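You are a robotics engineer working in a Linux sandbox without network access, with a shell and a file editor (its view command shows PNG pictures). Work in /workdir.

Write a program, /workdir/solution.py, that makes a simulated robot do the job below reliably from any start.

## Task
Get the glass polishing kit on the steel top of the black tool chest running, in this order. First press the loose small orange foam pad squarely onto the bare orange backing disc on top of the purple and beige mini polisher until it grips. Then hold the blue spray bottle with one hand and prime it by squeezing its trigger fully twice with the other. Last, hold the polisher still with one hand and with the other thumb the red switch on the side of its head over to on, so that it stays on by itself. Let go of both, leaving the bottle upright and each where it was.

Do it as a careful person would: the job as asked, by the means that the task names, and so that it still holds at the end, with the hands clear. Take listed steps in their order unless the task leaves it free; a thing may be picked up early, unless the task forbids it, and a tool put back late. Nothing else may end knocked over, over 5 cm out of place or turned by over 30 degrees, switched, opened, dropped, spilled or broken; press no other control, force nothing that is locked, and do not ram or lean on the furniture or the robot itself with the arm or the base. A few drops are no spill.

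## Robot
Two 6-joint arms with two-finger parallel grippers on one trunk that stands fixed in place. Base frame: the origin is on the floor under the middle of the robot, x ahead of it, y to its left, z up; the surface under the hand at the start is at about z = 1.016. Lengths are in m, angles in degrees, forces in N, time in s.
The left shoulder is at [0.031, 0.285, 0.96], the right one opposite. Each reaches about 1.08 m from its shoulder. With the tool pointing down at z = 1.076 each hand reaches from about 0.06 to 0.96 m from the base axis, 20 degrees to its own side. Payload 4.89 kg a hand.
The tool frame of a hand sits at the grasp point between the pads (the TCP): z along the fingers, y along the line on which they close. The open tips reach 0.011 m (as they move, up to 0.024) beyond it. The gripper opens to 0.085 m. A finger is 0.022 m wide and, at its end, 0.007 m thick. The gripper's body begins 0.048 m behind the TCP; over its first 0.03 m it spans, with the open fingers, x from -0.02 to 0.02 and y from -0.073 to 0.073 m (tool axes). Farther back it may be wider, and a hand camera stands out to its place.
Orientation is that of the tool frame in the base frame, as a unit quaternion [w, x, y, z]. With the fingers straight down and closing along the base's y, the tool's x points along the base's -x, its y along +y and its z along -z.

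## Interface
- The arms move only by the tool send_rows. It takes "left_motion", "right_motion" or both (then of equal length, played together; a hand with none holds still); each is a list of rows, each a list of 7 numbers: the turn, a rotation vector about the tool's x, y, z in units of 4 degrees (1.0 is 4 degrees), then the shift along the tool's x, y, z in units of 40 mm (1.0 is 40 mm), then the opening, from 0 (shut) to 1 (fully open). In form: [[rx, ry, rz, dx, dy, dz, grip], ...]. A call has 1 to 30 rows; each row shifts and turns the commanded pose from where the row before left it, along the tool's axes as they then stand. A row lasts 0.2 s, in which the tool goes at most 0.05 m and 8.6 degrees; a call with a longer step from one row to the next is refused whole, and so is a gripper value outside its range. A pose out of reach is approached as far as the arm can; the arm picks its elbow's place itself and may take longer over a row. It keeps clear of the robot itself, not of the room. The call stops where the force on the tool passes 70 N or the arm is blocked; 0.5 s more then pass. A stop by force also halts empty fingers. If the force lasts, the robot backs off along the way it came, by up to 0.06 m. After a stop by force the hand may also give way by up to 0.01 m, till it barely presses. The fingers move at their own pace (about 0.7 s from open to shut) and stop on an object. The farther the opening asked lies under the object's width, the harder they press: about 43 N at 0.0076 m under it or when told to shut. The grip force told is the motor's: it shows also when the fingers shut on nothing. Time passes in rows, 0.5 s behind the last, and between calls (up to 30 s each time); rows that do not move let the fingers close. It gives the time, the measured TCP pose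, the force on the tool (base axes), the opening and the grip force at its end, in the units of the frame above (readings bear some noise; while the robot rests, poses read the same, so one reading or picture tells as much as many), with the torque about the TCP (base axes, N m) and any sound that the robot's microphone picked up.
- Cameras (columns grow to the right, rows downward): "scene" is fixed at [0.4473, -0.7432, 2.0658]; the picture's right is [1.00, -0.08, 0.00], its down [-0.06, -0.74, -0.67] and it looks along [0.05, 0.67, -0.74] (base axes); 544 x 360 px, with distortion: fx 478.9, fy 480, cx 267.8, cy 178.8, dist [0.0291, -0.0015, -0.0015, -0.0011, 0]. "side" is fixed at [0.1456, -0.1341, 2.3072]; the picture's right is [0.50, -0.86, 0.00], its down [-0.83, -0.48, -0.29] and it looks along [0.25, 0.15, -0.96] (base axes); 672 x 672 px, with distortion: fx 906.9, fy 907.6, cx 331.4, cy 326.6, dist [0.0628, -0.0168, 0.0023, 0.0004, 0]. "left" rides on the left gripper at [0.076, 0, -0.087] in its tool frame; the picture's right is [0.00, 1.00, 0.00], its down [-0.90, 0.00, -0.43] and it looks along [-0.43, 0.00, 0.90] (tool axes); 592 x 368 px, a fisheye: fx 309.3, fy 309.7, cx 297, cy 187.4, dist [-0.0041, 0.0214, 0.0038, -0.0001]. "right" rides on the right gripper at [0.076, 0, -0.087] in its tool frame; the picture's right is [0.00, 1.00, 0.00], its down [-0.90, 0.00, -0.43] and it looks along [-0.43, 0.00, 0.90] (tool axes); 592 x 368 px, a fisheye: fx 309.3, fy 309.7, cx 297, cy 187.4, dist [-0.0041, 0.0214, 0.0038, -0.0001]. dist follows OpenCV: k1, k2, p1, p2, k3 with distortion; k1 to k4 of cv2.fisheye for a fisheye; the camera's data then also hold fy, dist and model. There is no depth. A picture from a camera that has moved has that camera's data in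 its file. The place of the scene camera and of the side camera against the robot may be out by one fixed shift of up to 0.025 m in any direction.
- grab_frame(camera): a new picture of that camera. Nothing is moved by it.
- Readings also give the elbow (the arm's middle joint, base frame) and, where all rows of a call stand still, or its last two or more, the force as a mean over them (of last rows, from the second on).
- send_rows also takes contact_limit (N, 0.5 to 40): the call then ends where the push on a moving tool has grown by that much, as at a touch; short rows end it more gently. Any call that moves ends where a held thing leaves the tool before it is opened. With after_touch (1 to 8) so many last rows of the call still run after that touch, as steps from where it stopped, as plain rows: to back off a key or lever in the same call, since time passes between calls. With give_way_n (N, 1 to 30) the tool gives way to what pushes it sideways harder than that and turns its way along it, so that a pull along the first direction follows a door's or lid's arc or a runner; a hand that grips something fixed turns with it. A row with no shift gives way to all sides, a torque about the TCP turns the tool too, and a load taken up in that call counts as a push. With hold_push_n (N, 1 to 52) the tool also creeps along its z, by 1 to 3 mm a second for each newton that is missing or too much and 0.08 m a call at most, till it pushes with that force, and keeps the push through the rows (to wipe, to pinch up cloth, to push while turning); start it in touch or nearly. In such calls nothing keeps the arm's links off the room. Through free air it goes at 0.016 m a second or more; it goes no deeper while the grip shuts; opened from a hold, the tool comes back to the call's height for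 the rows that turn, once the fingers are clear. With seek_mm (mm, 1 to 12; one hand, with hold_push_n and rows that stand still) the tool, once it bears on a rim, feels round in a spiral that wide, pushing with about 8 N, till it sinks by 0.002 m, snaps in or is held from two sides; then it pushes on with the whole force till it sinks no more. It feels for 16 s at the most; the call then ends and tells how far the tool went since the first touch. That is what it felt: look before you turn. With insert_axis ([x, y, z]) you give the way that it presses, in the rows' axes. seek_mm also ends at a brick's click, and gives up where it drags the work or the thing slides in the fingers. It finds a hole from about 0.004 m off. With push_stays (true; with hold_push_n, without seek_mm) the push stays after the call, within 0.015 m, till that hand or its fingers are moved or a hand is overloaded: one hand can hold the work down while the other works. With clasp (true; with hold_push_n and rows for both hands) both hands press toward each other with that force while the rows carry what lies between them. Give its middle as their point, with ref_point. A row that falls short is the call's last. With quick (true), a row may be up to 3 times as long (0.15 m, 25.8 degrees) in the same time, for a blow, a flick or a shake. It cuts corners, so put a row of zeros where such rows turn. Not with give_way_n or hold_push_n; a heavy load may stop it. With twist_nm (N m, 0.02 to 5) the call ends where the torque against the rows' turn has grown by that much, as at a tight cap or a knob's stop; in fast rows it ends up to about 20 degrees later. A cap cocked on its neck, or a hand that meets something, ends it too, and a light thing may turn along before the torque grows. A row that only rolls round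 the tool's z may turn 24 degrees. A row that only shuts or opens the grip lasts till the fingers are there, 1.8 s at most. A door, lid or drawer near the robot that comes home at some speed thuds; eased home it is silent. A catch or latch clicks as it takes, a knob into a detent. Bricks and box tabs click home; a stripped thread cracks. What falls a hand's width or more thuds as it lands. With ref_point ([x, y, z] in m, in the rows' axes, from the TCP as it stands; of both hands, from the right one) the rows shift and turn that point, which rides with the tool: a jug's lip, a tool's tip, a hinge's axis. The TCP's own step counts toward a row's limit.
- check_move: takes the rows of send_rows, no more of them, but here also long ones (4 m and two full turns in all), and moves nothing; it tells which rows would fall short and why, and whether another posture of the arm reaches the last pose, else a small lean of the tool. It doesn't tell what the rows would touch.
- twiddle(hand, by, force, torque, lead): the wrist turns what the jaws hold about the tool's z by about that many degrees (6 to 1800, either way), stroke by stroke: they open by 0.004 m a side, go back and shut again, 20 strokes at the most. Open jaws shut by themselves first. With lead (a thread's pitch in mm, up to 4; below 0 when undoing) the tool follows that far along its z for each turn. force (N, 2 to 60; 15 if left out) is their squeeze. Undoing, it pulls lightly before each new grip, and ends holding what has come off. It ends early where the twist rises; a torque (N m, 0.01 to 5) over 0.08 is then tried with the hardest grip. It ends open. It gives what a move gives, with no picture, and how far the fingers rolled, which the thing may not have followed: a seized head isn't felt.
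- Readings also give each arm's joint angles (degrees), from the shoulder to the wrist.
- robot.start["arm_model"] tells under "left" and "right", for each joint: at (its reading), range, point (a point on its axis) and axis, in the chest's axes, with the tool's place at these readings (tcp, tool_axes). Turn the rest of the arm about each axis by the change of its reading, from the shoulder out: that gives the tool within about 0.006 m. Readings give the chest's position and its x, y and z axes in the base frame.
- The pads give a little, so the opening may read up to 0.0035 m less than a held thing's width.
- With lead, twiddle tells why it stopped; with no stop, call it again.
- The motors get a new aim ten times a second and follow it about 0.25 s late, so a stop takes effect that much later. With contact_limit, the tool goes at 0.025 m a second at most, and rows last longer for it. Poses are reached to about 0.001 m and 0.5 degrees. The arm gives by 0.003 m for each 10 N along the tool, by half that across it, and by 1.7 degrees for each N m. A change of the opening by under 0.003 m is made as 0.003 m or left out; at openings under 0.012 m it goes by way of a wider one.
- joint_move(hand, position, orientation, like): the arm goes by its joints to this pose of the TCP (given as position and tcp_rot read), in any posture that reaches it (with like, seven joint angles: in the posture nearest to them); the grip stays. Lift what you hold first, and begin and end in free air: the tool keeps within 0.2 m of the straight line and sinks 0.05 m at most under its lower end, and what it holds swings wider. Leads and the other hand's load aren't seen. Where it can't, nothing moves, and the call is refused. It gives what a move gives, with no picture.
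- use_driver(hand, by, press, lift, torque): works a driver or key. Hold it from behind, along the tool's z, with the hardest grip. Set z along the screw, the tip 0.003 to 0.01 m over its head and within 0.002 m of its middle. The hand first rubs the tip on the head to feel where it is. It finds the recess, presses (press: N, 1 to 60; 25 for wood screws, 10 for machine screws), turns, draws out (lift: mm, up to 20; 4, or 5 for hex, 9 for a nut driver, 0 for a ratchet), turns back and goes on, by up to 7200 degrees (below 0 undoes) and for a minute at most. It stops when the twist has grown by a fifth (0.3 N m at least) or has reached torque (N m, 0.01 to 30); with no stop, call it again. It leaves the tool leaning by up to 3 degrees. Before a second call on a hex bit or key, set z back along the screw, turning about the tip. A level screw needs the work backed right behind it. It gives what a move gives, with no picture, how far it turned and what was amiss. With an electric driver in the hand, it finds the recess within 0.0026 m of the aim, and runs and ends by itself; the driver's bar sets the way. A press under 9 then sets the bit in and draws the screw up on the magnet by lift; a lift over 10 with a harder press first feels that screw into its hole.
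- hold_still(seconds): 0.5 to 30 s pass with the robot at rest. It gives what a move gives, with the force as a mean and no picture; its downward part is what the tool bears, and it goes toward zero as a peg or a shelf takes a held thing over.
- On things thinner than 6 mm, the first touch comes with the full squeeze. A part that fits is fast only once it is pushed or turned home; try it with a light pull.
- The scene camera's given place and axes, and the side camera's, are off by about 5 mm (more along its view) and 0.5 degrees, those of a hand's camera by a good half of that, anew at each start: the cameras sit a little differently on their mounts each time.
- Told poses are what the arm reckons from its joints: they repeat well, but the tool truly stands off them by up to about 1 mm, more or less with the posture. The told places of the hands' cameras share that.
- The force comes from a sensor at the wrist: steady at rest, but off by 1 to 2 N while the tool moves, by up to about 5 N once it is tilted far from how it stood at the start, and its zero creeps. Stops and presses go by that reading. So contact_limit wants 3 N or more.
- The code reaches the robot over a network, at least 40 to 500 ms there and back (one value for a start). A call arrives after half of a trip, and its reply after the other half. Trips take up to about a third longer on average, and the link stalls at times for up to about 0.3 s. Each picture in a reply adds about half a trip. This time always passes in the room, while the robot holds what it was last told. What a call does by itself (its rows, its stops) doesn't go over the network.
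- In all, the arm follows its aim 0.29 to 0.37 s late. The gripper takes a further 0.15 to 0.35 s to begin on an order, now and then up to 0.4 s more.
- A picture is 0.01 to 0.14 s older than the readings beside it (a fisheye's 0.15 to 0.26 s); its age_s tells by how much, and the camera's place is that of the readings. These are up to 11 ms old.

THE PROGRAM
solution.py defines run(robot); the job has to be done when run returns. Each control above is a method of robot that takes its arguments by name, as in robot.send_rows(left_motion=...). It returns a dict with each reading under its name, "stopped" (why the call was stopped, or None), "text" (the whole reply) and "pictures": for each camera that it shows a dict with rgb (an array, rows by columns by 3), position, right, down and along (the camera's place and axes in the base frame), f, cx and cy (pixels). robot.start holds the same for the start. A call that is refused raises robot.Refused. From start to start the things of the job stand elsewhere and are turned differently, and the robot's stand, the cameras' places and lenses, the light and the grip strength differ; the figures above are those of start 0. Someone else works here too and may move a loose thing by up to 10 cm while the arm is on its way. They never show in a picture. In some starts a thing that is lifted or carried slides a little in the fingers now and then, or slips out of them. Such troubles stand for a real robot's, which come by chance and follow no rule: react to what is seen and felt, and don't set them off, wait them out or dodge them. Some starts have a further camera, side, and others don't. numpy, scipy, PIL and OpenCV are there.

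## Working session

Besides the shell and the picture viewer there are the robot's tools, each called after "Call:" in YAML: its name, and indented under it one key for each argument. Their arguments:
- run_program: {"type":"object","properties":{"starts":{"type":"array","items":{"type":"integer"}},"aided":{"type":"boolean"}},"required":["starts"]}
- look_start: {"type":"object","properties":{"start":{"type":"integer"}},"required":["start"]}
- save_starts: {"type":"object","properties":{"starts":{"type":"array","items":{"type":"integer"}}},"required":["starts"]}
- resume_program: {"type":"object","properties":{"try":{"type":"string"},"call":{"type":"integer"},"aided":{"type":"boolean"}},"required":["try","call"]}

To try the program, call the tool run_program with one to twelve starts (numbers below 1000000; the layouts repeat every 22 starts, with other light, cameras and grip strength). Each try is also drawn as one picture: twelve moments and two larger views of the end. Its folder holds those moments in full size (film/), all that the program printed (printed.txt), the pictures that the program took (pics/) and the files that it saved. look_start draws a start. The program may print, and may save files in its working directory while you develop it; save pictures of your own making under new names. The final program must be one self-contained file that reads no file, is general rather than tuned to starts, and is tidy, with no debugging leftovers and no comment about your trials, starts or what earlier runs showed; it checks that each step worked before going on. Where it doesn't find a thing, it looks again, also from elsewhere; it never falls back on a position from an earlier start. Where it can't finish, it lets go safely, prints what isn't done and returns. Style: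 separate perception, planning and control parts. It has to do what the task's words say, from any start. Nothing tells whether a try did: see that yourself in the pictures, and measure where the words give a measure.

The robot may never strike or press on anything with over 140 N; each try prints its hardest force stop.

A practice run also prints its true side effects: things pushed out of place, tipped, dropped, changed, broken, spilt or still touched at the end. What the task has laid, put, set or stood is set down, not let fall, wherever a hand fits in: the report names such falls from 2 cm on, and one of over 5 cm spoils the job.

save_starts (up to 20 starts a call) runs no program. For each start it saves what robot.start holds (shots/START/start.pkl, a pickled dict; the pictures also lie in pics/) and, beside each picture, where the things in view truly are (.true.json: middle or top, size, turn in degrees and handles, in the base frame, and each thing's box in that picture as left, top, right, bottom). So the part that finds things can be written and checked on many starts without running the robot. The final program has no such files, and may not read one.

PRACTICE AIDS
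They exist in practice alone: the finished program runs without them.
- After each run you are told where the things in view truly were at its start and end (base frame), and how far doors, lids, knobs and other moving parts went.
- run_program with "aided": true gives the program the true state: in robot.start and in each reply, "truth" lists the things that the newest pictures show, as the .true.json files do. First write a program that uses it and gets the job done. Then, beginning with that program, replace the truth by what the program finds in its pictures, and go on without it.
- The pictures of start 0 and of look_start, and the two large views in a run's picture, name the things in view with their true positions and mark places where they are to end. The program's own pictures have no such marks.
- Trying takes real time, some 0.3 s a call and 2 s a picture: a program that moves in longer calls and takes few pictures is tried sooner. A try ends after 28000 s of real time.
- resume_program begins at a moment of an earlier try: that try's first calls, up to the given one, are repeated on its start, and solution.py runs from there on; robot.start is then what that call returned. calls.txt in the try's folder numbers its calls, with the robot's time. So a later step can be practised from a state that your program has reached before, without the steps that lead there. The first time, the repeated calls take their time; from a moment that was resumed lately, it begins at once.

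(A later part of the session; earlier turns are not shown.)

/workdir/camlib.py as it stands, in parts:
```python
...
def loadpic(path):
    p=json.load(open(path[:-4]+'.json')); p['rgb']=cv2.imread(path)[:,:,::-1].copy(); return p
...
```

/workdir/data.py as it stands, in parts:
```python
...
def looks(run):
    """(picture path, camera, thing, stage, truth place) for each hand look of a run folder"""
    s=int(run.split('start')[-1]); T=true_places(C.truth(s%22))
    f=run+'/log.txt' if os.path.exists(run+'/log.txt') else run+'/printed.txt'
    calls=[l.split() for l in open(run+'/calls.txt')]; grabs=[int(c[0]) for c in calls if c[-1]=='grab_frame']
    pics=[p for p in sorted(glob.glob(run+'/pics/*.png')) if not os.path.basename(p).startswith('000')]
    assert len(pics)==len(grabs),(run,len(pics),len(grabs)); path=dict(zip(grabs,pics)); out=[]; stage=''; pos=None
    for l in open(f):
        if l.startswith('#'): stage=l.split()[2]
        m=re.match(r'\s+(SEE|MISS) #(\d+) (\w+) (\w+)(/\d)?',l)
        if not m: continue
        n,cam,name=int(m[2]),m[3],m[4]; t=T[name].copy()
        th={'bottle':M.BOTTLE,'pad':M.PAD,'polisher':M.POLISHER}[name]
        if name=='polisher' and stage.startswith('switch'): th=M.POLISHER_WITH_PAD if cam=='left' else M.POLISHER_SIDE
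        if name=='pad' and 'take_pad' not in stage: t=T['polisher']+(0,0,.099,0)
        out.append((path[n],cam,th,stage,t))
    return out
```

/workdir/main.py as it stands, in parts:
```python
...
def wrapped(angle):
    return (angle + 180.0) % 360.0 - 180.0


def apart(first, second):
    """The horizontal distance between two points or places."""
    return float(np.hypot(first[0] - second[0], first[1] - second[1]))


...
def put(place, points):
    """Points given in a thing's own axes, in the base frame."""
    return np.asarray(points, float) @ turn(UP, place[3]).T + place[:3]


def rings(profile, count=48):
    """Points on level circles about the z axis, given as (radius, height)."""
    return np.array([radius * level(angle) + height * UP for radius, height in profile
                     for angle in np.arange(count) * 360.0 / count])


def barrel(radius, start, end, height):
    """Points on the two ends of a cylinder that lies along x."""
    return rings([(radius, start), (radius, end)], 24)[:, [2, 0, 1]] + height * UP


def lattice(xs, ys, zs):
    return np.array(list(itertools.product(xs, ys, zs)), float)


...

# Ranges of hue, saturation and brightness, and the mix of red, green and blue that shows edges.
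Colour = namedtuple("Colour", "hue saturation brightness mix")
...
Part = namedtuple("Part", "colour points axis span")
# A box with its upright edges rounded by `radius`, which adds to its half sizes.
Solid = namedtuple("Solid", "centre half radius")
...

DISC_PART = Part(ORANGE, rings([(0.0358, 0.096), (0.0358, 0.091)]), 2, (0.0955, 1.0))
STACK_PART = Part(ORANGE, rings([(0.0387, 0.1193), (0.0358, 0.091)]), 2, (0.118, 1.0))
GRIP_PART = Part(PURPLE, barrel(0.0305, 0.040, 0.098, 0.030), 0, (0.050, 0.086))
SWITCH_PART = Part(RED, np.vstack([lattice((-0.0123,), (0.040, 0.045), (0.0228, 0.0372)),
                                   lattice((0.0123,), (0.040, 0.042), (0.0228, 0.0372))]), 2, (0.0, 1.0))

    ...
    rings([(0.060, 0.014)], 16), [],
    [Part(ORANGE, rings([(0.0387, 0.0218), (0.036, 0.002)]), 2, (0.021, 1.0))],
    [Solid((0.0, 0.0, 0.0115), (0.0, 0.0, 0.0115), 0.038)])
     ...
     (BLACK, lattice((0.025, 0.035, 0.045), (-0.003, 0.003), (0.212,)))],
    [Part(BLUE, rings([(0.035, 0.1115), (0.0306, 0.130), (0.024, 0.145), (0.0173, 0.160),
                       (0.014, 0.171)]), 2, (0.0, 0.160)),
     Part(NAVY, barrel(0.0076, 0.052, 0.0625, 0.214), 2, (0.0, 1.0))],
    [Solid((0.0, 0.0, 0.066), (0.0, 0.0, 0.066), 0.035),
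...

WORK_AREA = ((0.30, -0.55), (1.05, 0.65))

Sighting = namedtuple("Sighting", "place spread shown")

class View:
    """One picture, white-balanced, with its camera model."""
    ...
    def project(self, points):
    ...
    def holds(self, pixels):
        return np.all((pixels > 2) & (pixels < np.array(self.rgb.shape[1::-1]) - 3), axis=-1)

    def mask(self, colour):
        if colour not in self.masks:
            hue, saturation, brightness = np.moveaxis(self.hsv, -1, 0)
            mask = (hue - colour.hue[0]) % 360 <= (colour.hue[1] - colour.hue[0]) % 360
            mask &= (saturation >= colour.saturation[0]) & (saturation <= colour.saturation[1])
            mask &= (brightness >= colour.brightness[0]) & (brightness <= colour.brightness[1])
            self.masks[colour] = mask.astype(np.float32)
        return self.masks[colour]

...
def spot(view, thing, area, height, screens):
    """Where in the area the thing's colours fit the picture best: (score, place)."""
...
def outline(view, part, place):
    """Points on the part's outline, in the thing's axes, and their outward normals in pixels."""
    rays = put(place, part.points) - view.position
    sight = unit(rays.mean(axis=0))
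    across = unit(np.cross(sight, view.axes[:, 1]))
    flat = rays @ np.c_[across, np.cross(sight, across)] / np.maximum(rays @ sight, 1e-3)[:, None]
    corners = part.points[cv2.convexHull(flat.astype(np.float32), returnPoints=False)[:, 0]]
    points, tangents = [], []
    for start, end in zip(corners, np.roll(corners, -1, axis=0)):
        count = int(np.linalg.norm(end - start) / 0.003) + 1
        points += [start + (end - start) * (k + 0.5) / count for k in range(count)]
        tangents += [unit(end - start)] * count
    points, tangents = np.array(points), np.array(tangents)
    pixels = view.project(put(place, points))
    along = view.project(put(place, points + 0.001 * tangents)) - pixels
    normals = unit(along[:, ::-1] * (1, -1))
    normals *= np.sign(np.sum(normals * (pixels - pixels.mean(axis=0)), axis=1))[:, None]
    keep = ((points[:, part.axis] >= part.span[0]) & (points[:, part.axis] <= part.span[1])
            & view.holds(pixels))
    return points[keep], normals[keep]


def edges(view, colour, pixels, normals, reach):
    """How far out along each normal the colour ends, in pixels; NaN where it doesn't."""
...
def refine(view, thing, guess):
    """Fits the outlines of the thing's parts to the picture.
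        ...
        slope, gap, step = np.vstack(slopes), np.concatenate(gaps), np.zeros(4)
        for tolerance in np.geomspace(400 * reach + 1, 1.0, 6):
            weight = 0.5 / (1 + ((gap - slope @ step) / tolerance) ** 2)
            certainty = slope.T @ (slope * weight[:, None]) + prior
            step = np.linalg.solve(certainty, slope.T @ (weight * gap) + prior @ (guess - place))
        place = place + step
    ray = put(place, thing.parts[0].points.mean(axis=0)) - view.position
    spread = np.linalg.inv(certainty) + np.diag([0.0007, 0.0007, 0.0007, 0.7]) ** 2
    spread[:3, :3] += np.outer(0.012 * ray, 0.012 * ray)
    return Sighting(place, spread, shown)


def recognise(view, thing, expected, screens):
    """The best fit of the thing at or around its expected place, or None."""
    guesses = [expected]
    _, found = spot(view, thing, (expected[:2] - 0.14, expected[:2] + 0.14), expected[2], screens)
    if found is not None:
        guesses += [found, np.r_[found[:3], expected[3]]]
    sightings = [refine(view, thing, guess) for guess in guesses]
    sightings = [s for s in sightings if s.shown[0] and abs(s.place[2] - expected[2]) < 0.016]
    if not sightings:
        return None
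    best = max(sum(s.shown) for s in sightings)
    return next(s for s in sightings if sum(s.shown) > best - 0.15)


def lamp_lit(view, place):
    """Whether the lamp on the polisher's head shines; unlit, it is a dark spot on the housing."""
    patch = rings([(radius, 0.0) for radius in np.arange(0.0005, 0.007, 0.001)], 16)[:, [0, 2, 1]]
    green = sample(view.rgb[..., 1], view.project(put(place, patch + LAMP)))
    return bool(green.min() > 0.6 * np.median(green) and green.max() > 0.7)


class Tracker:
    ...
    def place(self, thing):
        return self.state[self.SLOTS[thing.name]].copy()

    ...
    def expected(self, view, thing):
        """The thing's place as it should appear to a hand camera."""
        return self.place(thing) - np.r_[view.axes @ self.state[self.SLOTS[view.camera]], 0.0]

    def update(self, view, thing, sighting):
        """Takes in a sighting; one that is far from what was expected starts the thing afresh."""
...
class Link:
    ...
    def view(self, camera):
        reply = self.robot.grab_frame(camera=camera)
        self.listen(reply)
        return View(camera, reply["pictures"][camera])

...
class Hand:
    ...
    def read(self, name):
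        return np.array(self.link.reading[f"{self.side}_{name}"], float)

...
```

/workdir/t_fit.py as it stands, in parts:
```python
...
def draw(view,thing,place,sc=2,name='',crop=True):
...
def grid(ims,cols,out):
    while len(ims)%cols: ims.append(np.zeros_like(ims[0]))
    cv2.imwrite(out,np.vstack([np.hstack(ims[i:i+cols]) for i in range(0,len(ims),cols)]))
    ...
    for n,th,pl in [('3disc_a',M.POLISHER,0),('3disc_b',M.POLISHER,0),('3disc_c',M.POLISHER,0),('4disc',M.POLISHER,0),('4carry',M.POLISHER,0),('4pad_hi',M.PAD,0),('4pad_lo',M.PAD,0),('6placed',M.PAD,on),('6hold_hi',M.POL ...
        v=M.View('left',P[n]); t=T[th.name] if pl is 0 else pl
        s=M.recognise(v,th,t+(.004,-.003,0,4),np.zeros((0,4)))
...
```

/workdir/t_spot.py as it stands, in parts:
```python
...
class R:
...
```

View /workdir/v/a.jpg

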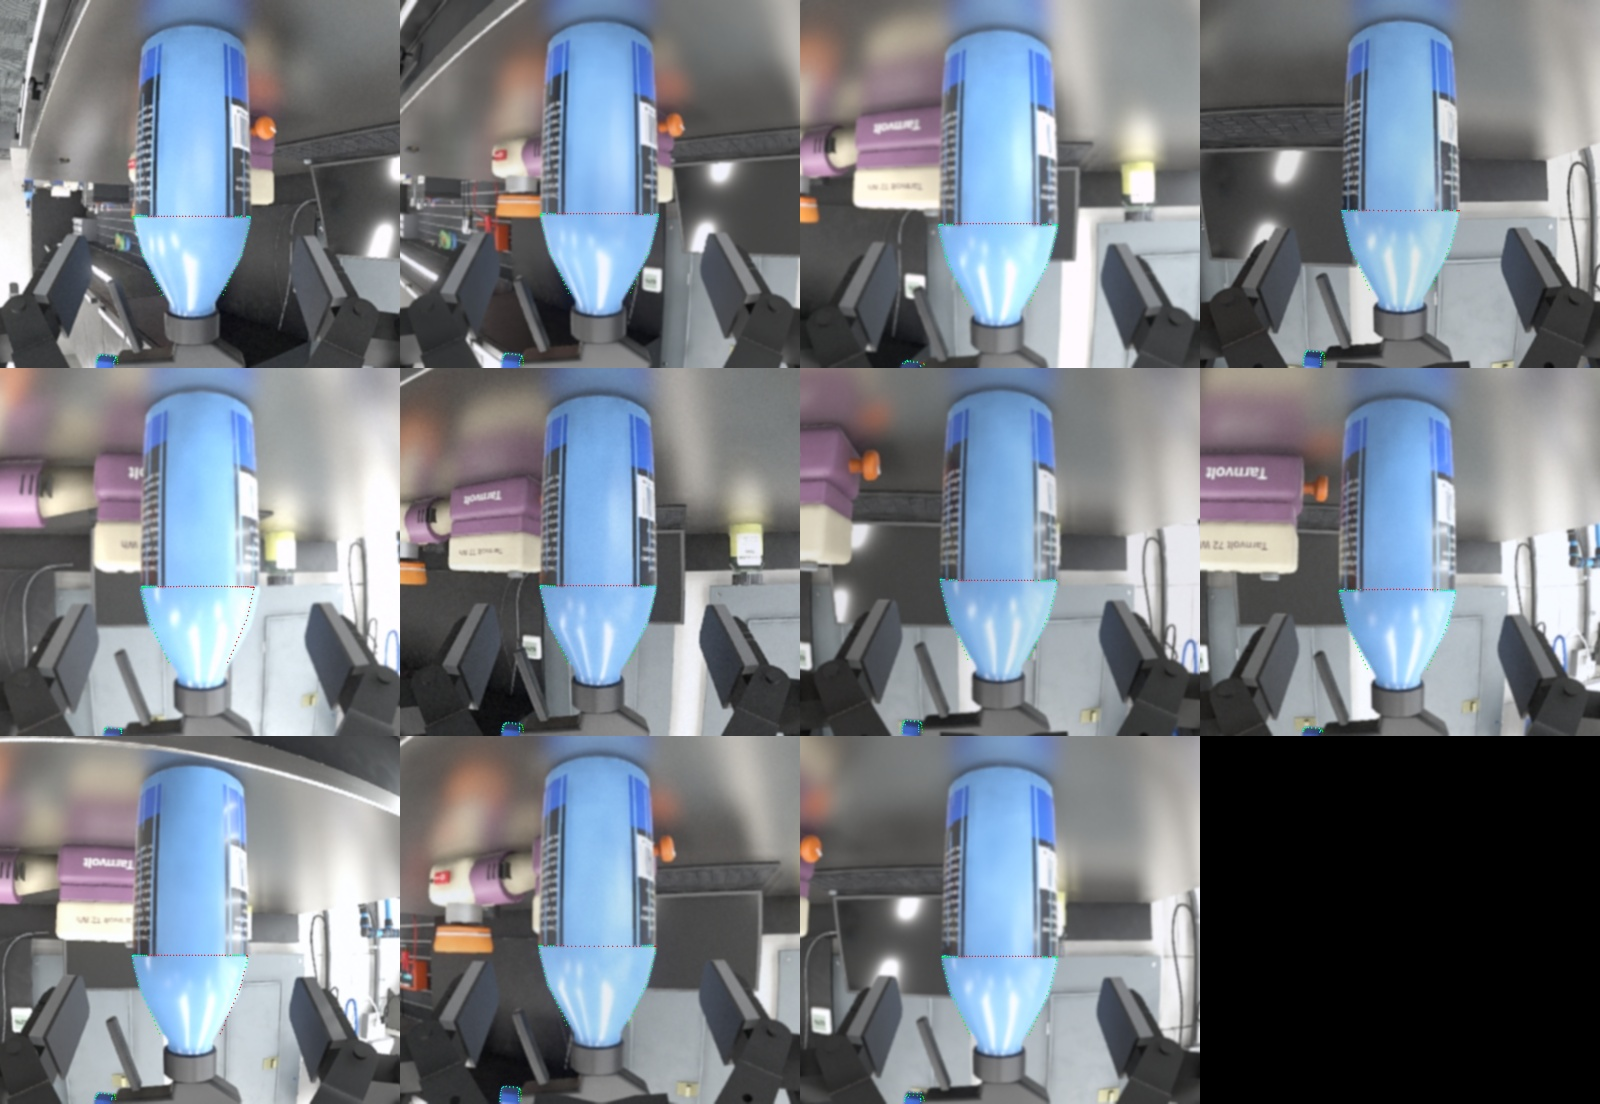

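```bash
cd /workdir; sed -i 's/if pl is 0 else pl/if isinstance(pl,int) else pl/' t_fit.py; cat t_dims.py; cat > t_all.py <<'EOF'
import cv2, sys, collections
from data import *; from t_fit import draw, grid
np.set_printoptions(precision=1,suppress=True,linewidth=200)
G=collections.defaultdict(list); rng=np.random.default_rng(0)
for run in sorted(sum((glob.glob(a) for a in sys.argv[1:]),[])):
    for p,cam,th,stage,t in looks(run):
        v=M.View(cam,C.loadpic(p)); s=M.recognise(v,th,t+rng.normal(size=4)*(.003,.003,.002,2),np.zeros((0,4)))
        z=v.axes[:,2]; key=(cam,th.name,len(th.parts),'low' if z[2]>-.5 else 'down',stage.split('>')[0],'far' if v.position[2]>1.17+(t[2]-M.TOP) else 'near')
        if s is None: print('NONE',p,key); continue
        e=s.place-t; e[3]=M.wrapped(e[3]); G[key].append(np.r_[e[:3]@v.axes*1e3,e[3],100*np.array(s.shown)])
        if np.linalg.norm(e[:3])>.014: print('FAR',p,key,e*(1e3,1e3,1e3,1),s.shown)
for k,a in G.items():
    a=np.array(a); print(k,len(a),'mean',a.mean(0)[:4],'sd',a.std(0)[:4],'shown min',a.min(0)[4:].round(),'med',np.median(a,0)[4:].round())
EOF
python3 t_all.py 'runs/00[78]_*'; python3 - <<'EOF'
import sys; sys.path.insert(0,'/workdir')
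from data import *
np.set_printoptions(precision=2,suppress=True,linewidth=200)
p,cam,th,stage,t=[l for l in looks('runs/008_start13') if 'release' in l[3]][0]
v=M.View(cam,C.loadpic(p)); print(np.c_[v.rgb[250,325:360:2],v.hsv[250,325:360:2]])
EOF
```

```text
import main as M, camlib as C, numpy as np, pickle, cv2, copy
from t_spot import true_places
from scipy.optimize import least_squares
np.set_printoptions(precision=2,suppress=True,linewidth=200)
T=true_places(C.truth(0)); P={}
for r in ('003','004','006'):
    for k,v in pickle.load(open(f'runs/{r}_start0/pics.pkl','rb')).items(): P[r[2]+k]=v
on=np.array([.6,-.07,M.TOP+.099,0])
L=[('3disc_a',M.POLISHER,None,'right'),('3disc_b',M.POLISHER,None,'right'),('3disc_c',M.POLISHER,None,'right'),('4disc',M.POLISHER,None,'right'),('4carry',M.POLISHER,None,'right'),('4pad_hi',M.PAD,None,'right'),('4pad_lo',M.PAD,None,'right'),('4pad_in',M.PAD,None,'right'),('6placed',M.PAD,on,'right'),('6hold_hi',M.POLISHER_WITH_PAD,None,'left'),('3sw_a',M.POLISHER_SIDE,None,'right'),('3sw_b',M.POLISHER_SIDE,None,'right'),('3sw_c',M.POLISHER_SIDE,None,'right'),('3bot_a',M.BOTTLE,None,'right'),('3bot_b',M.BOTTLE,None,'right'),('3bot_c',M.BOTTLE,None,'left'),('3bot_d',M.BOTTLE,None,'left'),('4bot_far',M.BOTTLE,None,'left'),('4bot_pre',M.BOTTLE,None,'left')]
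D0=dict(dr=36,dz=99,pr=37.5,pz=23,gr=31,gz=31,sl=13,sh=8,sy=44.5,sb=39,sz=31,sx=0,r0=35,z0=112,r1=31,r2=25,r3=18,nr=8,n0=52,n1=66,nz=214,bx=0,by=0)
SD=dict.fromkeys(D0,3.); SD.update(dz=.5,pz=.5,gz=.5,bx=.5,by=.5,sz=.7)
def pts(name,d):
    d={k:v/1e3 for k,v in d.items()}
    if name=='disc': return M.rings([(d['dr'],d['dz'])],96)
    if name=='stack': return M.rings([(d['pr'],.0975+d['pz'])],96)
    if name=='pad': return M.rings([(d['pr'],d['pz'])],96)
    if name=='grip': return M.barrel(d['gr'],.045,.09,d['gz'])
    if name=='switch':
        f=M.lattice((-d['sl'],d['sl']),(d['sy']-.039,),(-d['sh'],d['sh']))@M.turn(M.UP,-7).T
        b=M.lattice((-d['sl'],d['sl']),(d['sb']-.039,),(-d['sh'],d['sh']))
        return np.vstack([f,b])+(d['sx'],.039,d['sz'])
    if name=='sh': return M.rings([(d['r0'],d['z0']),(d['r1'],.13),(d['r2'],.145),(d['r3'],.16)])+(d['bx'],d['by'],0)
    if name=='noz': return M.barrel(d['nr'],d['n0'],d['n1'],d['nz'])+(d['bx'],d['by'],0)
def pname(p,th):
    return 'disc' if p is M.DISC_PART else 'stack' if p is M.STACK_PART else 'grip' if p is M.GRIP_PART else 'switch' if p is M.SWITCH_PART else 'pad' if th is M.PAD else 'sh' if p.colour is M.BLUE else 'noz'
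O=[]
for n,th,pl,cam in L:
    v=M.View(cam,P[n]); t=T[th.name] if pl is None else pl
    s=M.recognise(v,th,t,np.zeros((0,4)))
    for part in th.parts:
        p,nn=M.outline(v,part,s.place); px=v.project(M.put(s.place,p)); g=M.edges(v,part.colour,px,nn,5); k=np.isfinite(g)
        if k.sum()>8: O.append((n,v,cam,t,pname(part,th),(px+nn*g[:,None])[k],nn[k]))
keys=list(D0)
def res(x,verbose=False):
    d=dict(zip(keys,x[12:])); out=[x[:12]/np.array([3,3,5,.3,.3,.3]*2),[(d[k]-D0[k])/SD[k] for k in keys]]
    for n,v,cam,t,pn,e,nn in O:
        c=x[:6] if cam=='right' else x[6:12]; w=copy.copy(v); w.position=v.position+v.axes@c[:3]/1e3; w.axes=v.axes@cv2.Rodrigues(np.radians(c[3:]))[0]
        r=(w.project(M.put(t,pts(pn,d)))@nn.T).max(0)-np.sum(e*nn,1); out.append(r*3/np.sqrt(len(r)))
        if verbose: print(n,pn,len(r),'%.2f %.2f'%(np.median(r),np.median(abs(r))))
    return np.concatenate(out)
x=least_squares(res,np.r_[np.zeros(12),[D0[k] for k in keys]],loss='soft_l1',f_scale=.7,diff_step=None).x
res(x,True); print(x[:6],x[6:12]); print({k:round(float(v),1) for k,v in zip(keys,x[12:])})
FAR runs/007_start8/pics/096_right.png ('right', 'polisher', 1, 'low', 'switch_on', 'near') [-11.6   6.1   7.9  11.9] [np.float64(1.0)]
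FAR runs/007_start8/pics/100_right.png ('right', 'polisher', 1, 'low', 'switch_on', 'near') [-11.4   6.2   7.9  11.7] [np.float64(1.0)]
FAR runs/008_start13/pics/044_left.png ('left', 'bottle', 2, 'low', 'prime_bottle', 'near') [ 53.2   1.5   2.5 -41.5] [np.float64(0.4090909090909091), np.float64(0.0)]
FAR runs/008_start13/pics/083_left.png ('left', 'bottle', 2, 'low', 'prime_bottle', 'near') [ 78.1   6.9   4.  -12.1] [np.float64(0.4444444444444444), np.float64(0.0)]
FAR runs/008_start4/pics/075_left.png ('left', 'bottle', 2, 'low', 'prime_bottle', 'near') [ 17.   -4.6   3.9 -14.5] [np.float64(0.4666666666666667), np.float64(0.7)]
('left', 'bottle', 2, 'down', 'survey', 'far') 11 mean [ 0.   0.8 -1.2 -0.3] sd [2.1 2.6 2.6 1. ] shown min [78. 53.] med [80. 62.]
('right', 'polisher', 3, 'down', 'survey', 'far') 22 mean [-0.   0.4 -0.9 -0.8] sd [2.2 1.9 2.6 0.9] shown min [56.  0.  0.] med [100.  69.  90.]
('right', 'pad', 1, 'down', 'fit_pad', 'far') 11 mean [-0.2 -0.1 -4.4  0.4] sd [2.1 1.6 2.9 2.5] shown min [100.] med [100.]
('right', 'pad', 1, 'down', 'fit_pad', 'near') 33 mean [-0.2 -0.1 -2.7  0.1] sd [2.2 1.7 2.8 3.1] shown min [97.] med [100.]
('right', 'polisher', 3, 'down', 'fit_pad', 'far') 11 mean [ 0.4  0.  -0.9  0.8] sd [2.1 1.4 2.4 5. ] shown min [100.   0.   0.] med [100.   0.   0.]
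('left', 'bottle', 2, 'down', 'prime_bottle', 'far') 13 mean [-0.1  0.8 -2.1 -0.1] sd [1.9 2.5 3.2 1.3] shown min [64. 47.] med [80. 62.]
('left', 'bottle', 2, 'low', 'prime_bottle', 'near') 23 mean [-1.2  2.2  5.9 -2.4] sd [ 4.2  3.4 18.8 10.5] shown min [41.  0.] med [62. 55.]
('right', 'bottle', 2, 'low', 'prime_bottle', 'far') 11 mean [ 0.   0.7 -0.9 -1. ] sd [2.7 1.6 3.2 3.3] shown min [71.  0.] med [ 92. 100.]
('left', 'polisher', 3, 'down', 'switch_on', 'far') 11 mean [0.1 1.3 0.8 0.2] sd [1.7 2.3 1.9 0.3] shown min [78. 96.  0.] med [100. 100.   0.]
('right', 'polisher', 1, 'low', 'switch_on', 'near') 17 mean [ 2.1  0.4 -6.3  2. ] sd [5.3 1.6 3.4 6.9] shown min [100.] med [100.]
[[  0.81   0.99   1.   183.74   0.18   1.  ]
 [  0.81   0.99   1.   183.83   0.19   1.  ]
 [  0.82   0.99   1.01 184.65   0.19   1.01]
 [  0.84   0.99   1.01 185.22   0.16   1.01]
 [  0.88   0.99   1.   187.07   0.12   1.  ]
 [  0.93   0.99   1.   190.61   0.08   1.  ]
 [  0.96   0.99   1.01 197.68   0.05   1.01]
 [  0.96   0.99   1.01 199.21   0.05   1.01]
 [  0.95   0.99   1.01 195.4    0.06   1.01]
 [  0.91   0.99   1.   189.06   0.09   1.  ]
 [  0.87   0.99   1.   185.92   0.13   1.  ]
 [  0.84   0.99   1.   184.82   0.16   1.  ]
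 [  0.86   0.99   1.   186.3    0.14   1.  ]
 [  0.88   0.99   1.   188.16   0.13   1.  ]
 [  0.83   0.92   0.96 197.96   0.14   0.96]
 [  0.78   0.85   0.9  204.52   0.13   0.9 ]
 [  0.78   0.83   0.88 205.78   0.11   0.88]
 [  0.77   0.83   0.86 203.95   0.11   0.86]]
```

```bash
cd /workdir; python3 - <<'EOF'
s=open('main.py').read()
def rep(a,b,new):
    global s
    i=s.index(a); j=s.index(b,i); s=s[:i]+new+s[j:]
def sub(a,b):
    global s
    assert a in s,a
    s=s.replace(a,b)
rep('# Ranges of hue, saturation','# A box with its upright','''# Ranges of hue, saturation and brightness, the mix of red, green and blue that shows the edges,
# and the colour that it turns into where it is overexposed.
Colour = namedtuple("Colour", "hue saturation brightness mix glare", defaults=(None, None))
ORANGE = Colour((12, 46), (0.42, 1.0), (0.20, 2.0), (1, 0, -1))
RED = Colour((340, 10), (0.40, 1.0), (0.18, 2.0), (1, -1, 0))
PURPLE = Colour((280, 338), (0.14, 0.6), (0.12, 2.0), (0.6, -1, 0.4))
BEIGE = Colour((28, 80), (0.06, 0.34), (0.30, 2.0))
BLUE = Colour((188, 226), (0.26, 0.8), (0.22, 2.0), (-1, 0, 1),
              Colour((172, 198), (0.10, 0.8), (0.93, 2.0)))
NAVY = Colour((212, 245), (0.42, 1.0), (0.12, 2.0), (-0.5, -0.5, 1))
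BLACK = Colour((0, 359.99), (0.0, 0.3), (0.0, 0.6))

# A convex part of one colour; `ends(x, y, z)` tells where on its outline the colour ends.
Part = namedtuple("Part", "colour points ends", defaults=(lambda x, y, z: z > 0,))
''')
sub('(0.0358, 0.091)]), 2, (0.0955, 1.0))','(0.0358, 0.091)]), lambda x, y, z: z > 0.0955)')
sub('(0.0358, 0.091)]), 2, (0.118, 1.0))','(0.0358, 0.091)]), lambda x, y, z: z > 0.118)')
sub('0.098, 0.030), 0, (0.050, 0.086))','0.098, 0.030), lambda x, y, z: abs(x - 0.068) < 0.018)')
sub('(0.0228, 0.0372))]), 2, (0.0, 1.0))','(0.0228, 0.0372))]))')
sub('(0.036, 0.002)]), 2, (0.021, 1.0))','(0.036, 0.002)]), lambda x, y, z: z > 0.021)')
sub('(0.014, 0.171)]), 2, (0.0, 0.160)),','(0.014, 0.171)]),\n          lambda x, y, z: (z < 0.160) & ((z > 0.113) | (abs(x) > 0.023))),')
sub('0.214), 2, (0.0, 1.0))]','0.214))]')
sub('''    keep = ((points[:, part.axis] >= part.span[0]) & (points[:, part.axis] <= part.span[1])
            & view.holds(pixels))
''','''    keep = part.ends(*points.T) & view.holds(pixels)
''')
sub('''            self.masks[colour] = mask.astype(np.float32)
''','''            self.masks[colour] = np.maximum(mask, self.mask(colour.glare) if colour.glare else 0,
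                                            dtype=np.float32)
''')
open('main.py','w').write(s)
EOF
cat > t_dims.py <<'EOF'
import cv2, copy, sys
from data import *
from scipy.optimize import least_squares
from scipy.sparse import lil_matrix
np.set_printoptions(precision=2,suppress=True,linewidth=200)
D0=dict(dr=36,dz=97,pr=39,pz=22,oz=97.5,sr=39,stz=119.5,gr=30.5,gz=30,sl=12.5,sh=7.2,sy0=45,sy1=42,sb=40,sz=30,sx=0,r0=35,z0=111.5,r1=30.6,r2=24,r3=17.3,r4=14,nr=7.6,n0=52,n1=62.5,nz=214)
SD=dict.fromkeys(D0,3.); SD.update(sz=1.5,sb=1.5)
def pts(name,d):
    d={k:v/1e3 for k,v in d.items()}
    if name=='disc': return M.rings([(d['dr'],d['dz'])],96)
    if name=='stack': return M.rings([(d['sr'],d['stz'])],96)
    if name=='pad': return M.rings([(d['pr'],d['pz'])],96)
    if name=='padon': return M.rings([(d['pr'],d['pz']+d['oz']-.099)],96)
    if name=='grip': return M.barrel(d['gr'],.045,.09,d['gz'])
    if name=='switch': return np.vstack([M.lattice((-d['sl'],),(d['sb'],d['sy0']),(-d['sh'],d['sh'])),M.lattice((d['sl'],),(d['sb'],d['sy1']),(-d['sh'],d['sh']))])+(d['sx'],0,d['sz'])
    if name=='sh': return M.rings([(d['r0'],d['z0']),(d['r1'],.13),(d['r2'],.145),(d['r3'],.16),(d['r4'],.171)])
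    if name=='noz': return M.barrel(d['nr'],d['n0'],d['n1'],d['nz'])
def pname(p,th,t):
    return 'disc' if p is M.DISC_PART else 'stack' if p is M.STACK_PART else 'grip' if p is M.GRIP_PART else 'switch' if p is M.SWITCH_PART else ('pad' if t[2]<1.05 else 'padon') if th is M.PAD else 'sh' if p.colour is M.BLUE else 'noz'
O=[]; cams={}; offs={}
for run in sorted(sum((glob.glob(a) for a in sys.argv[1:]),[])):
    for p,cam,th,stage,t in looks(run):
        if stage.endswith('switch_on') or 'switch_on>release' in stage: continue
        v=M.View(cam,C.loadpic(p)); s=M.refine(v,th,t)
        if np.linalg.norm((s.place-t)[:3])>.015: continue
        late=(th.name,t[2]>1.05, stage.startswith('switch'), 'aim_at' in stage or 'release' in stage)
        for part,sh in zip(th.parts,s.shown):
            q,nn=M.outline(v,part,s.place); px=v.project(M.put(s.place,q)); g=M.edges(v,part.colour,px,nn,4); k=np.isfinite(g)
            if k.sum()>8 and sh>.5:
                w=copy.copy(v); w.rgb=w.hsv=w.masks=None
                O.append((w,cams.setdefault((run,cam),len(cams)),offs.setdefault((run,late),len(offs)),t,pname(part,th,t),(px+nn*g[:,None])[k],nn[k]))
keys=list(D0); nk=len(keys); nc=6*len(cams); no=3*len(offs)
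osd=np.concatenate([(1.2,1.2,1.2) if any(k[1][1:]) else (.4,.4,.3) for k in offs])
def res(x,verbose=False):
    d=dict(zip(keys,x[:nk])); P={}; out=[[(d[k]-D0[k])/SD[k] for k in keys],x[nk:nk+nc]/np.array([1.7,1.7,2.5,.25,.25,.25]*len(cams)),x[nk+nc:]/osd]; R={}
    for v,ci,oi,t,pn,e,nn in O:
        c=x[nk+6*ci:nk+6*ci+6]; o=x[nk+nc+3*oi:][:3]; w=copy.copy(v); w.position=v.position+v.axes@c[:3]/1e3; w.axes=v.axes@cv2.Rodrigues(np.radians(c[3:]))[0]
        if pn not in P: P[pn]=pts(pn,d)
        r=(w.project(M.put(t+(o[0]/1e3,o[1]/1e3,0,o[2]),P[pn]))@nn.T).max(0)-np.sum(e*nn,1); out.append(r*4/np.sqrt(len(r))); R.setdefault(pn,[]).append(np.median(abs(r)))
    if verbose: print({k:(len(a),round(float(np.mean(a)),2)) for k,a in R.items()})
    return np.concatenate(out)
x0=np.r_[[D0[k] for k in keys],np.zeros(nc+no)]; n=len(res(x0)); S=lil_matrix((n,len(x0)),dtype=int); i=len(x0)
for j in range(i): S[j,j]=1
for v,ci,oi,t,pn,e,nn in O:
    S[i:i+len(e),:nk]=1; S[i:i+len(e),nk+6*ci:nk+6*ci+6]=1; S[i:i+len(e),nk+nc+3*oi:nk+nc+3*oi+3]=1; i+=len(e)
x=least_squares(res,x0,jac_sparsity=S,loss='soft_l1',f_scale=.7,max_nfev=25,tr_options=dict(atol=1e-9,btol=1e-9)).x
res(x,True); c=x[nk:nk+nc].reshape(-1,6); print('cam mean',c.mean(0),'sd',c.std(0)); print({k:round(float(v),1) for k,v in zip(keys,x)})
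EOF
python3 t_all.py 'runs/00[78]_*' | cut -c1-220; time python3 t_dims.py 'runs/00[78]_*'
```

```text
FAR runs/007_start8/pics/096_right.png ('right', 'polisher', 1, 'low', 'switch_on', 'near') [-11.6   6.1   7.9  11.9] [np.float64(1.0)]
FAR runs/007_start8/pics/100_right.png ('right', 'polisher', 1, 'low', 'switch_on', 'near') [-11.4   6.2   7.9  11.7] [np.float64(1.0)]
FAR runs/008_start13/pics/083_left.png ('left', 'bottle', 2, 'low', 'prime_bottle', 'near') [ 20.5   4.    2.3 -23.3] [np.float64(0.5147058823529411), np.float64(0.55)]
('left', 'bottle', 2, 'down', 'survey', 'far') 11 mean [ 0.1  0.9 -1.  -0.4] sd [2.1 2.6 2.5 1. ] shown min [94. 53.] med [97. 62.]
('right', 'polisher', 3, 'down', 'survey', 'far') 22 mean [-0.   0.4 -0.9 -0.8] sd [2.2 1.9 2.6 0.9] shown min [56.  0.  0.] med [100.  69.  90.]
('right', 'pad', 1, 'down', 'fit_pad', 'far') 11 mean [-0.2 -0.1 -4.4  0.4] sd [2.1 1.6 2.9 2.5] shown min [100.] med [100.]
('right', 'pad', 1, 'down', 'fit_pad', 'near') 33 mean [-0.2 -0.1 -2.7  0.1] sd [2.2 1.7 2.8 3.1] shown min [97.] med [100.]
('right', 'polisher', 3, 'down', 'fit_pad', 'far') 11 mean [ 0.4  0.  -0.9  0.8] sd [2.1 1.4 2.4 5. ] shown min [100.   0.   0.] med [100.   0.   0.]
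('left', 'bottle', 2, 'down', 'prime_bottle', 'far') 13 mean [-0.1  0.9 -1.9 -0.2] sd [1.9 2.5 3.2 1.3] shown min [72. 47.] med [97. 62.]
('left', 'bottle', 2, 'low', 'prime_bottle', 'near') 23 mean [-0.   1.5  0.1  0.1] sd [2.5 2.8 5.1 6.9] shown min [51.  0.] med [82. 55.]
('right', 'bottle', 2, 'low', 'prime_bottle', 'far') 11 mean [ 0.1  0.8 -1.4 -0.6] sd [2.7 1.5 3.1 2.5] shown min [82.  0.] med [ 92. 100.]
('left', 'polisher', 3, 'down', 'switch_on', 'far') 11 mean [0.1 1.3 0.8 0.2] sd [1.7 2.3 1.9 0.3] shown min [78. 96.  0.] med [100. 100.   0.]
('right', 'polisher', 1, 'low', 'switch_on', 'near') 17 mean [ 2.1  0.4 -6.3  2. ] sd [5.3 1.6 3.4 6.9] shown min [100.] med [100.]
{'sh': (57, 0.49), 'noz': (46, 0.49), 'disc': (33, 0.23), 'switch': (31, 0.33), 'grip': (22, 0.25), 'pad': (22, 0.43), 'padon': (22, 0.95), 'stack': (11, 0.29)}
cam mean [-0.19 -0.52  0.65  0.05  0.04 -0.13] sd [1.97 2.13 2.61 0.24 0.16 0.19]
{'dr': 35.7, 'dz': 95.9, 'pr': 39.1, 'pz': 22.1, 'oz': 98.2, 'sr': 39.3, 'stz': 116.2, 'gr': 30.7, 'gz': 29.5, 'sl': 12.3, 'sh': 7.1, 'sy0': 44.4, 'sy1': 41.8, 'sb': 39.5, 'sz': 30.6, 'sx': 0.1, 'r0': 35.3, 'z0': 112.2, 'r1': 30.7, 'r2': 24.0, 'r3': 17.3, 'r4': 13.4, 'nr': 7.6, 'n0': 53.3, 'n1': 62.2, 'nz': 214.2}
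real	0m24.880s
user	0m28.309s
sys	0m0.268s
```

```bash
cd /workdir; cat > t_pad.py <<'EOF'
import cv2,sys
from data import *; from t_fit import draw, grid
np.set_printoptions(precision=1,suppress=True,linewidth=200)
ims=[]
for run in ['runs/007_start8','runs/008_start13']:
    for p,cam,th,stage,t in looks(run):
        if th is M.PAD or th is M.POLISHER_WITH_PAD or (th is M.BOTTLE and run.endswith('13') and 'release' in stage):
            v=M.View(cam,C.loadpic(p)); s=M.refine(v,th,t); print(run,stage,(s.place-t)*(1e3,1e3,1e3,1),np.round(s.shown,2))
            ims.append(cv2.resize(draw(v,th,s.place,name=stage[-14:]),None,fx=.75,fy=.75,interpolation=cv2.INTER_AREA))
grid(ims,4,'v/a.jpg')
EOF
python3 t_pad.py
```

```text
runs/007_start8 fit_pad>take_pad>close_in>reach>go [-3.   0.2 10.2 -0.2] [1.]
runs/007_start8 fit_pad>take_pad>close_in>reach>go [-2.7 -0.1  9.2  0.6] [1.]
runs/007_start8 fit_pad>set_pad>reach>go [-1.8  0.1  8.9 -0.9] [1.]
runs/007_start8 fit_pad>press_pad [-2.3  0.1  7.9  0.6] [1.]
runs/007_start8 switch_on>hold>close_in>reach>go [0.3 3.6 1.6 0.3] [1. 1. 0.]
runs/008_start13 fit_pad>take_pad>close_in>reach>go [-1.  -1.2  1.9 -0. ] [1.]
runs/008_start13 fit_pad>take_pad>close_in>reach>go [ 0.4 -1.4 -0.  -0.6] [1.]
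runs/008_start13 fit_pad>set_pad>reach>go [ 0.  -3.4  0.3  1.5] [1.]
runs/008_start13 fit_pad>press_pad [-1.  -1.7 -0.4 -1.3] [1.]
runs/008_start13 prime_bottle>release [ 20.2   4.    2.3 -23.2] [0.5 0.6]
runs/008_start13 switch_on>hold>close_in>reach>go [-2.2 -0.6  3.3  0. ] [1. 1. 0.]
```

View /workdir/v/a.jpg

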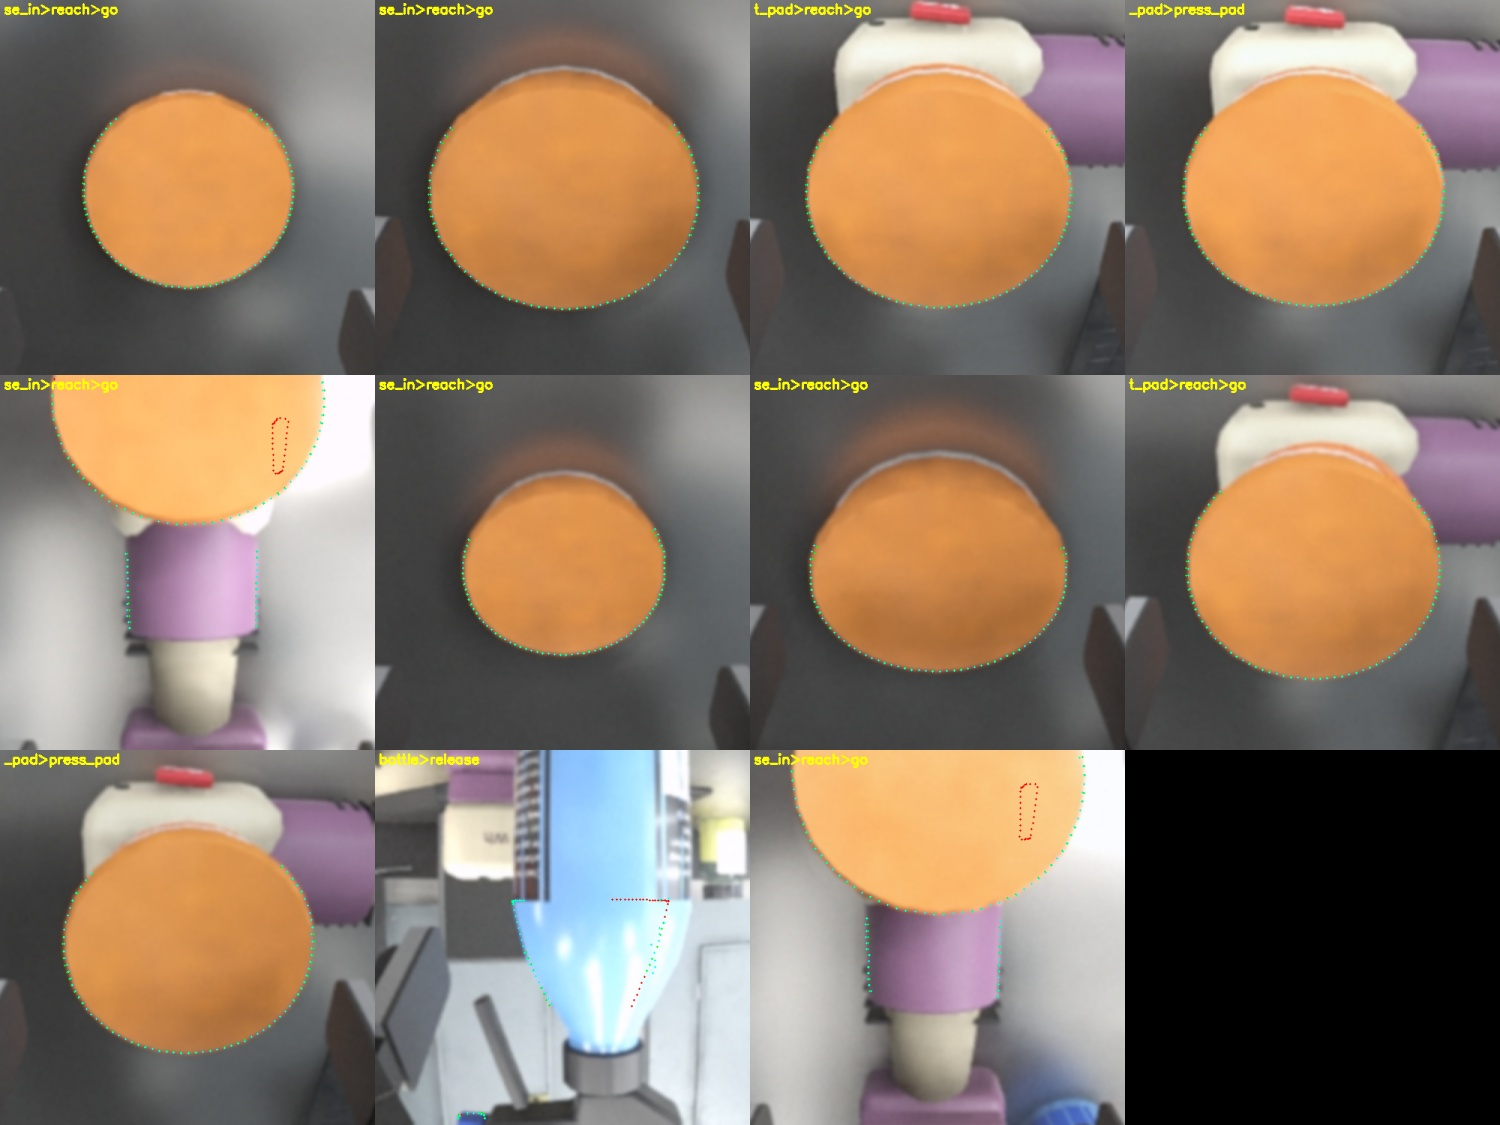

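```bash
cd /workdir; python3 - <<'EOF'
s=open('main.py').read()
def rep(a,b,new):
    global s
    i=s.index(a); j=s.index(b,i); s=s[:i]+new+s[j:]
def sub(a,b):
    global s
    assert a in s,a
    s=s.replace(a,b)
sub('''            self.masks[colour] = np.maximum(mask, self.mask(colour.glare) if colour.glare else 0,
                                            dtype=np.float32)
''','''            mask = mask.astype(np.float32)
            if colour.glare:
                mask = np.maximum(mask, self.mask(colour.glare))
                highlights = cv2.morphologyEx(mask, cv2.MORPH_CLOSE, np.ones((15, 15)))
                mask = np.maximum(mask, highlights * (brightness > colour.glare.brightness[0]))
            self.masks[colour] = mask
''')
sub('''    spread[:3, :3] += np.outer(0.012 * ray, 0.012 * ray)
''','''    spread[:3, :3] += np.outer(0.012 * ray, 0.012 * ray)
    spread += np.diag([0.03, 0.03, 0.03, 30.0]) ** 2 * max(0.0, CLEAR_FIT - shown[0]) ** 2
''')
sub('''WORK_AREA = ((0.30, -0.55), (1.05, 0.65))
''','''WORK_AREA = ((0.30, -0.55), (1.05, 0.65))
CLEAR_FIT = 0.75
''')
rep('def recognise(','def lamp_lit','''def recognise(view, thing, expected, screens):
    """The thing's fit at its expected place or a clear one around it, whichever is best, or None."""
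    guesses = [expected]
    _, found = spot(view, thing, (expected[:2] - 0.14, expected[:2] + 0.14), expected[2], screens)
    if found is not None:
        guesses += [found, np.r_[found[:3], expected[3]]]
    sightings = [s for s in (refine(view, thing, guess) for guess in guesses)
                 if s.shown[0] > (0.0 if apart(s.place, expected) < 0.025 else CLEAR_FIT)
                 and abs(s.place[2] - expected[2]) < 0.016]
    if not sightings:
        return None
    best = max(sum(s.shown) for s in sightings)
    return next(s for s in sightings if sum(s.shown) > best - 0.15)


''')
sub("rings([(0.0358, 0.096), (0.0358, 0.091)])","rings([(0.0357, 0.096), (0.0357, 0.091)])")
sub("rings([(0.0387, 0.1193), (0.0358, 0.091)]), lambda x, y, z: z > 0.118)","rings([(0.0391, 0.118), (0.0357, 0.091)]), lambda x, y, z: z > 0.117)")
sub("rings([(0.0387, 0.0218), (0.036, 0.002)])","rings([(0.0393, 0.022), (0.036, 0.002)])")
sub("(0.035, 0.1115), (0.0306, 0.130)","(0.0353, 0.112), (0.0307, 0.130)")
sub("(0.014, 0.171)]),\n          lambda x, y, z: (z < 0.160) & ((z > 0.113) | (abs(x) > 0.023))),","(0.0134, 0.171)]),\n          lambda x, y, z: (z < 0.160) & ((z > 0.113) | (abs(x) > 0.025))),")
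sub("barrel(0.0076, 0.052, 0.0625, 0.214)","barrel(0.0076, 0.053, 0.0622, 0.214)")
sub("lattice((-0.0123,), (0.040, 0.045), (0.0228, 0.0372))","lattice((-0.0123,), (0.0395, 0.0445), (0.0235, 0.0378))")
sub("lattice((0.0123,), (0.040, 0.042), (0.0228, 0.0372))","lattice((0.0123,), (0.0395, 0.0418), (0.0235, 0.0378))")
open('main.py','w').write(s)
d=open('data.py').read()
d=d.replace("        out.append((path[n]","        if stage.endswith('switch_on') or 'switch_on>release' in stage: continue\n        out.append((path[n]")
open('data.py','w').write(d)
EOF
python3 t_all.py 'runs/00[78]_*' | cut -c1-220; python3 t_spot.py 2>&1 | tail -24 | cut -c1-160
```

```text
('left', 'bottle', 2, 'down', 'survey', 'far') 11 mean [ 0.   0.9 -0.7 -0.5] sd [2.1 2.6 2.6 0.9] shown min [93. 53.] med [97. 66.]
('right', 'polisher', 3, 'down', 'survey', 'far') 22 mean [ 0.   0.3 -1.7 -0.9] sd [2.3 1.9 2.7 0.9] shown min [56.  0.  0.] med [100.  67.  94.]
('right', 'pad', 1, 'down', 'fit_pad', 'far') 11 mean [-0.2 -0.2 -1.7  0.2] sd [2.1 1.5 2.9 2.1] shown min [100.] med [100.]
('right', 'pad', 1, 'down', 'fit_pad', 'near') 33 mean [-0.2  0.  -0.7  0.7] sd [2.2 1.7 2.8 1.9] shown min [98.] med [100.]
('right', 'polisher', 3, 'down', 'fit_pad', 'far') 11 mean [ 0.3  0.2 -1.1 -1.8] sd [2.1 1.4 2.5 3.6] shown min [100.   0.   0.] med [100.   0.   0.]
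('left', 'bottle', 2, 'down', 'prime_bottle', 'far') 13 mean [-0.1  0.9 -1.6 -0.3] sd [1.9 2.5 3.3 1.3] shown min [68. 47.] med [97. 66.]
('left', 'bottle', 2, 'low', 'prime_bottle', 'near') 23 mean [ 0.2  1.  -1.1  0.7] sd [2.6 2.8 2.9 1.1] shown min [69.  0.] med [88. 65.]
('right', 'bottle', 2, 'low', 'prime_bottle', 'far') 11 mean [ 0.1  0.6 -2.   0.2] sd [2.7 1.5 3.1 1. ] shown min [82.  0.] med [ 93. 100.]
('left', 'polisher', 3, 'down', 'switch_on', 'far') 11 mean [0.2 0.9 0.7 0.2] sd [1.7 2.3 1.9 0.3] shown min [82. 96.  0.] med [100. 100.   0.]
('right', 'polisher', 1, 'low', 'switch_on', 'near') 11 mean [-1.9 -0.9 -5.7 -3.8] sd [2.2 1.8 3.1 0.6] shown min [100.] med [100.]
14 polisher  sc 0.77   15   14 | si 0.60   11   10 | le 0.50   28   14 | ri 0.52   17  -22 | =>   18  -22 | =>   16  -22
14 bottle    sc 0.62   33    0 | si 1.00   15    4 | le 0.38   85 -144 | ri 0.41  147   80 | =>   33    0 | =>   22    4
14 pad       sc 0.67   11    0 | si 1.00   16    0 | le 0.33  429    0 | ri 0.87   44    0 | =>   32    0 | =>   26    0
15 polisher  sc 0.82   16    2 | si 0.85   16  -10 | le 0.32   28   30 | ri 0.66    4   14 | =>    9   14 | =>   11   14
15 bottle    sc 1.00   16 -124 | si 0.90   10   -8 | le 0.95    4   -8 | ri 0.27  180    8 | =>    9   -8 | =>    6   -8
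15 pad       sc 1.00   12    0 | si 1.00   20    0 | le 0.47  420    0 | ri 0.86   37    0 | =>   22    0 | =>   21    0
16 polisher  sc 0.77   17    2 | si 0.72   11    2 | le 0.54   17    6 | ri 0.74    1   10 | =>    9   10 | =>    8   10
16 bottle    sc 1.00    4 -147 | si 1.00   10   -3 | le 0.70   10  -15 | ri 0.37    9  125 | =>    4  -15 | =>    5  -15
16 pad       sc 0.82   11    0 | si 1.00   12    0 | le 0.49  298    0 | ri 1.00   14    0 | =>   12    0 | =>    7    0
17 polisher  sc 0.50   33    6 | si 0.89   18    2 | le 0.24  264 -138 | ri 0.48  140   70 | => none      | =>   18    2
17 bottle    sc 0.82   13   -6 | si 1.00   26   -2 | le 0.84    5  -14 | ri 0.16  221  102 | =>    7  -14 | =>   13  -14
17 pad       sc 0.54   16    0 | si 1.00   16    0 | le 0.48  423    0 | ri 0.97    6    0 | =>    5    0 | =>    7    0
18 polisher  sc 0.83   17   -2 | si 0.71    9    2 | le 0.81   12   10 | ri 0.52    7  -14 | =>    7   10 | =>    8   10
18 bottle    sc 0.90   20  -11 | si 0.87   13  -35 | le 0.34   12 -119 | ri 0.84   12  -11 | =>   13  -11 | =>    9  -11
18 pad       sc 1.00   20    0 | si 1.00   14    0 | le 0.44  418    0 | ri 0.92   38    0 | =>   30    0 | =>   25    0
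19 polisher  sc 0.75   14    6 | si 0.66   15  -10 | le 0.28   41   10 | ri 0.51   14   10 | =>   14   10 | =>   14   10
19 bottle    sc 0.80   18    6 | si 0.58   14    2 | le 0.28  104  -50 | ri 0.18  196   98 | =>   18    6 | =>   16    6
19 pad       sc 1.00   12    0 | si 1.00   12    0 | le 0.42  426    0 | ri 0.85    1    0 | =>    5    0 | =>    7    0
20 polisher  sc 0.74   12    2 | si 0.95   12    2 | le 0.27   38   54 | ri 0.71   19   -2 | =>   11   -2 | =>    9   -2
20 bottle    sc 0.93    7   -4 | si 1.00   18   40 | le 1.00    3   -4 | ri 0.16  194  132 | =>    2   -4 | =>    7   -4
20 pad       sc 0.84   12    0 | si 1.00   10    0 | le 0.33  330    0 | ri 0.98    4    0 | =>    4    0 | =>    5    0
21 polisher  sc 0.72   13    6 | si 0.74   13    2 | le 0.30  174  -54 | ri 0.54   18    2 | =>   16    2 | =>   14    2
21 bottle    sc 0.82   17    4 | si 0.85   17  -24 | le 0.13  218   -8 | ri 0.95   28   -8 | =>   23   -8 | =>   21   -8
21 pad       sc 1.00   12    0 | si 1.00   14    0 | le 0.71  323    0 | ri 0.95   10    0 | =>   10    0 | =>   10    0
```

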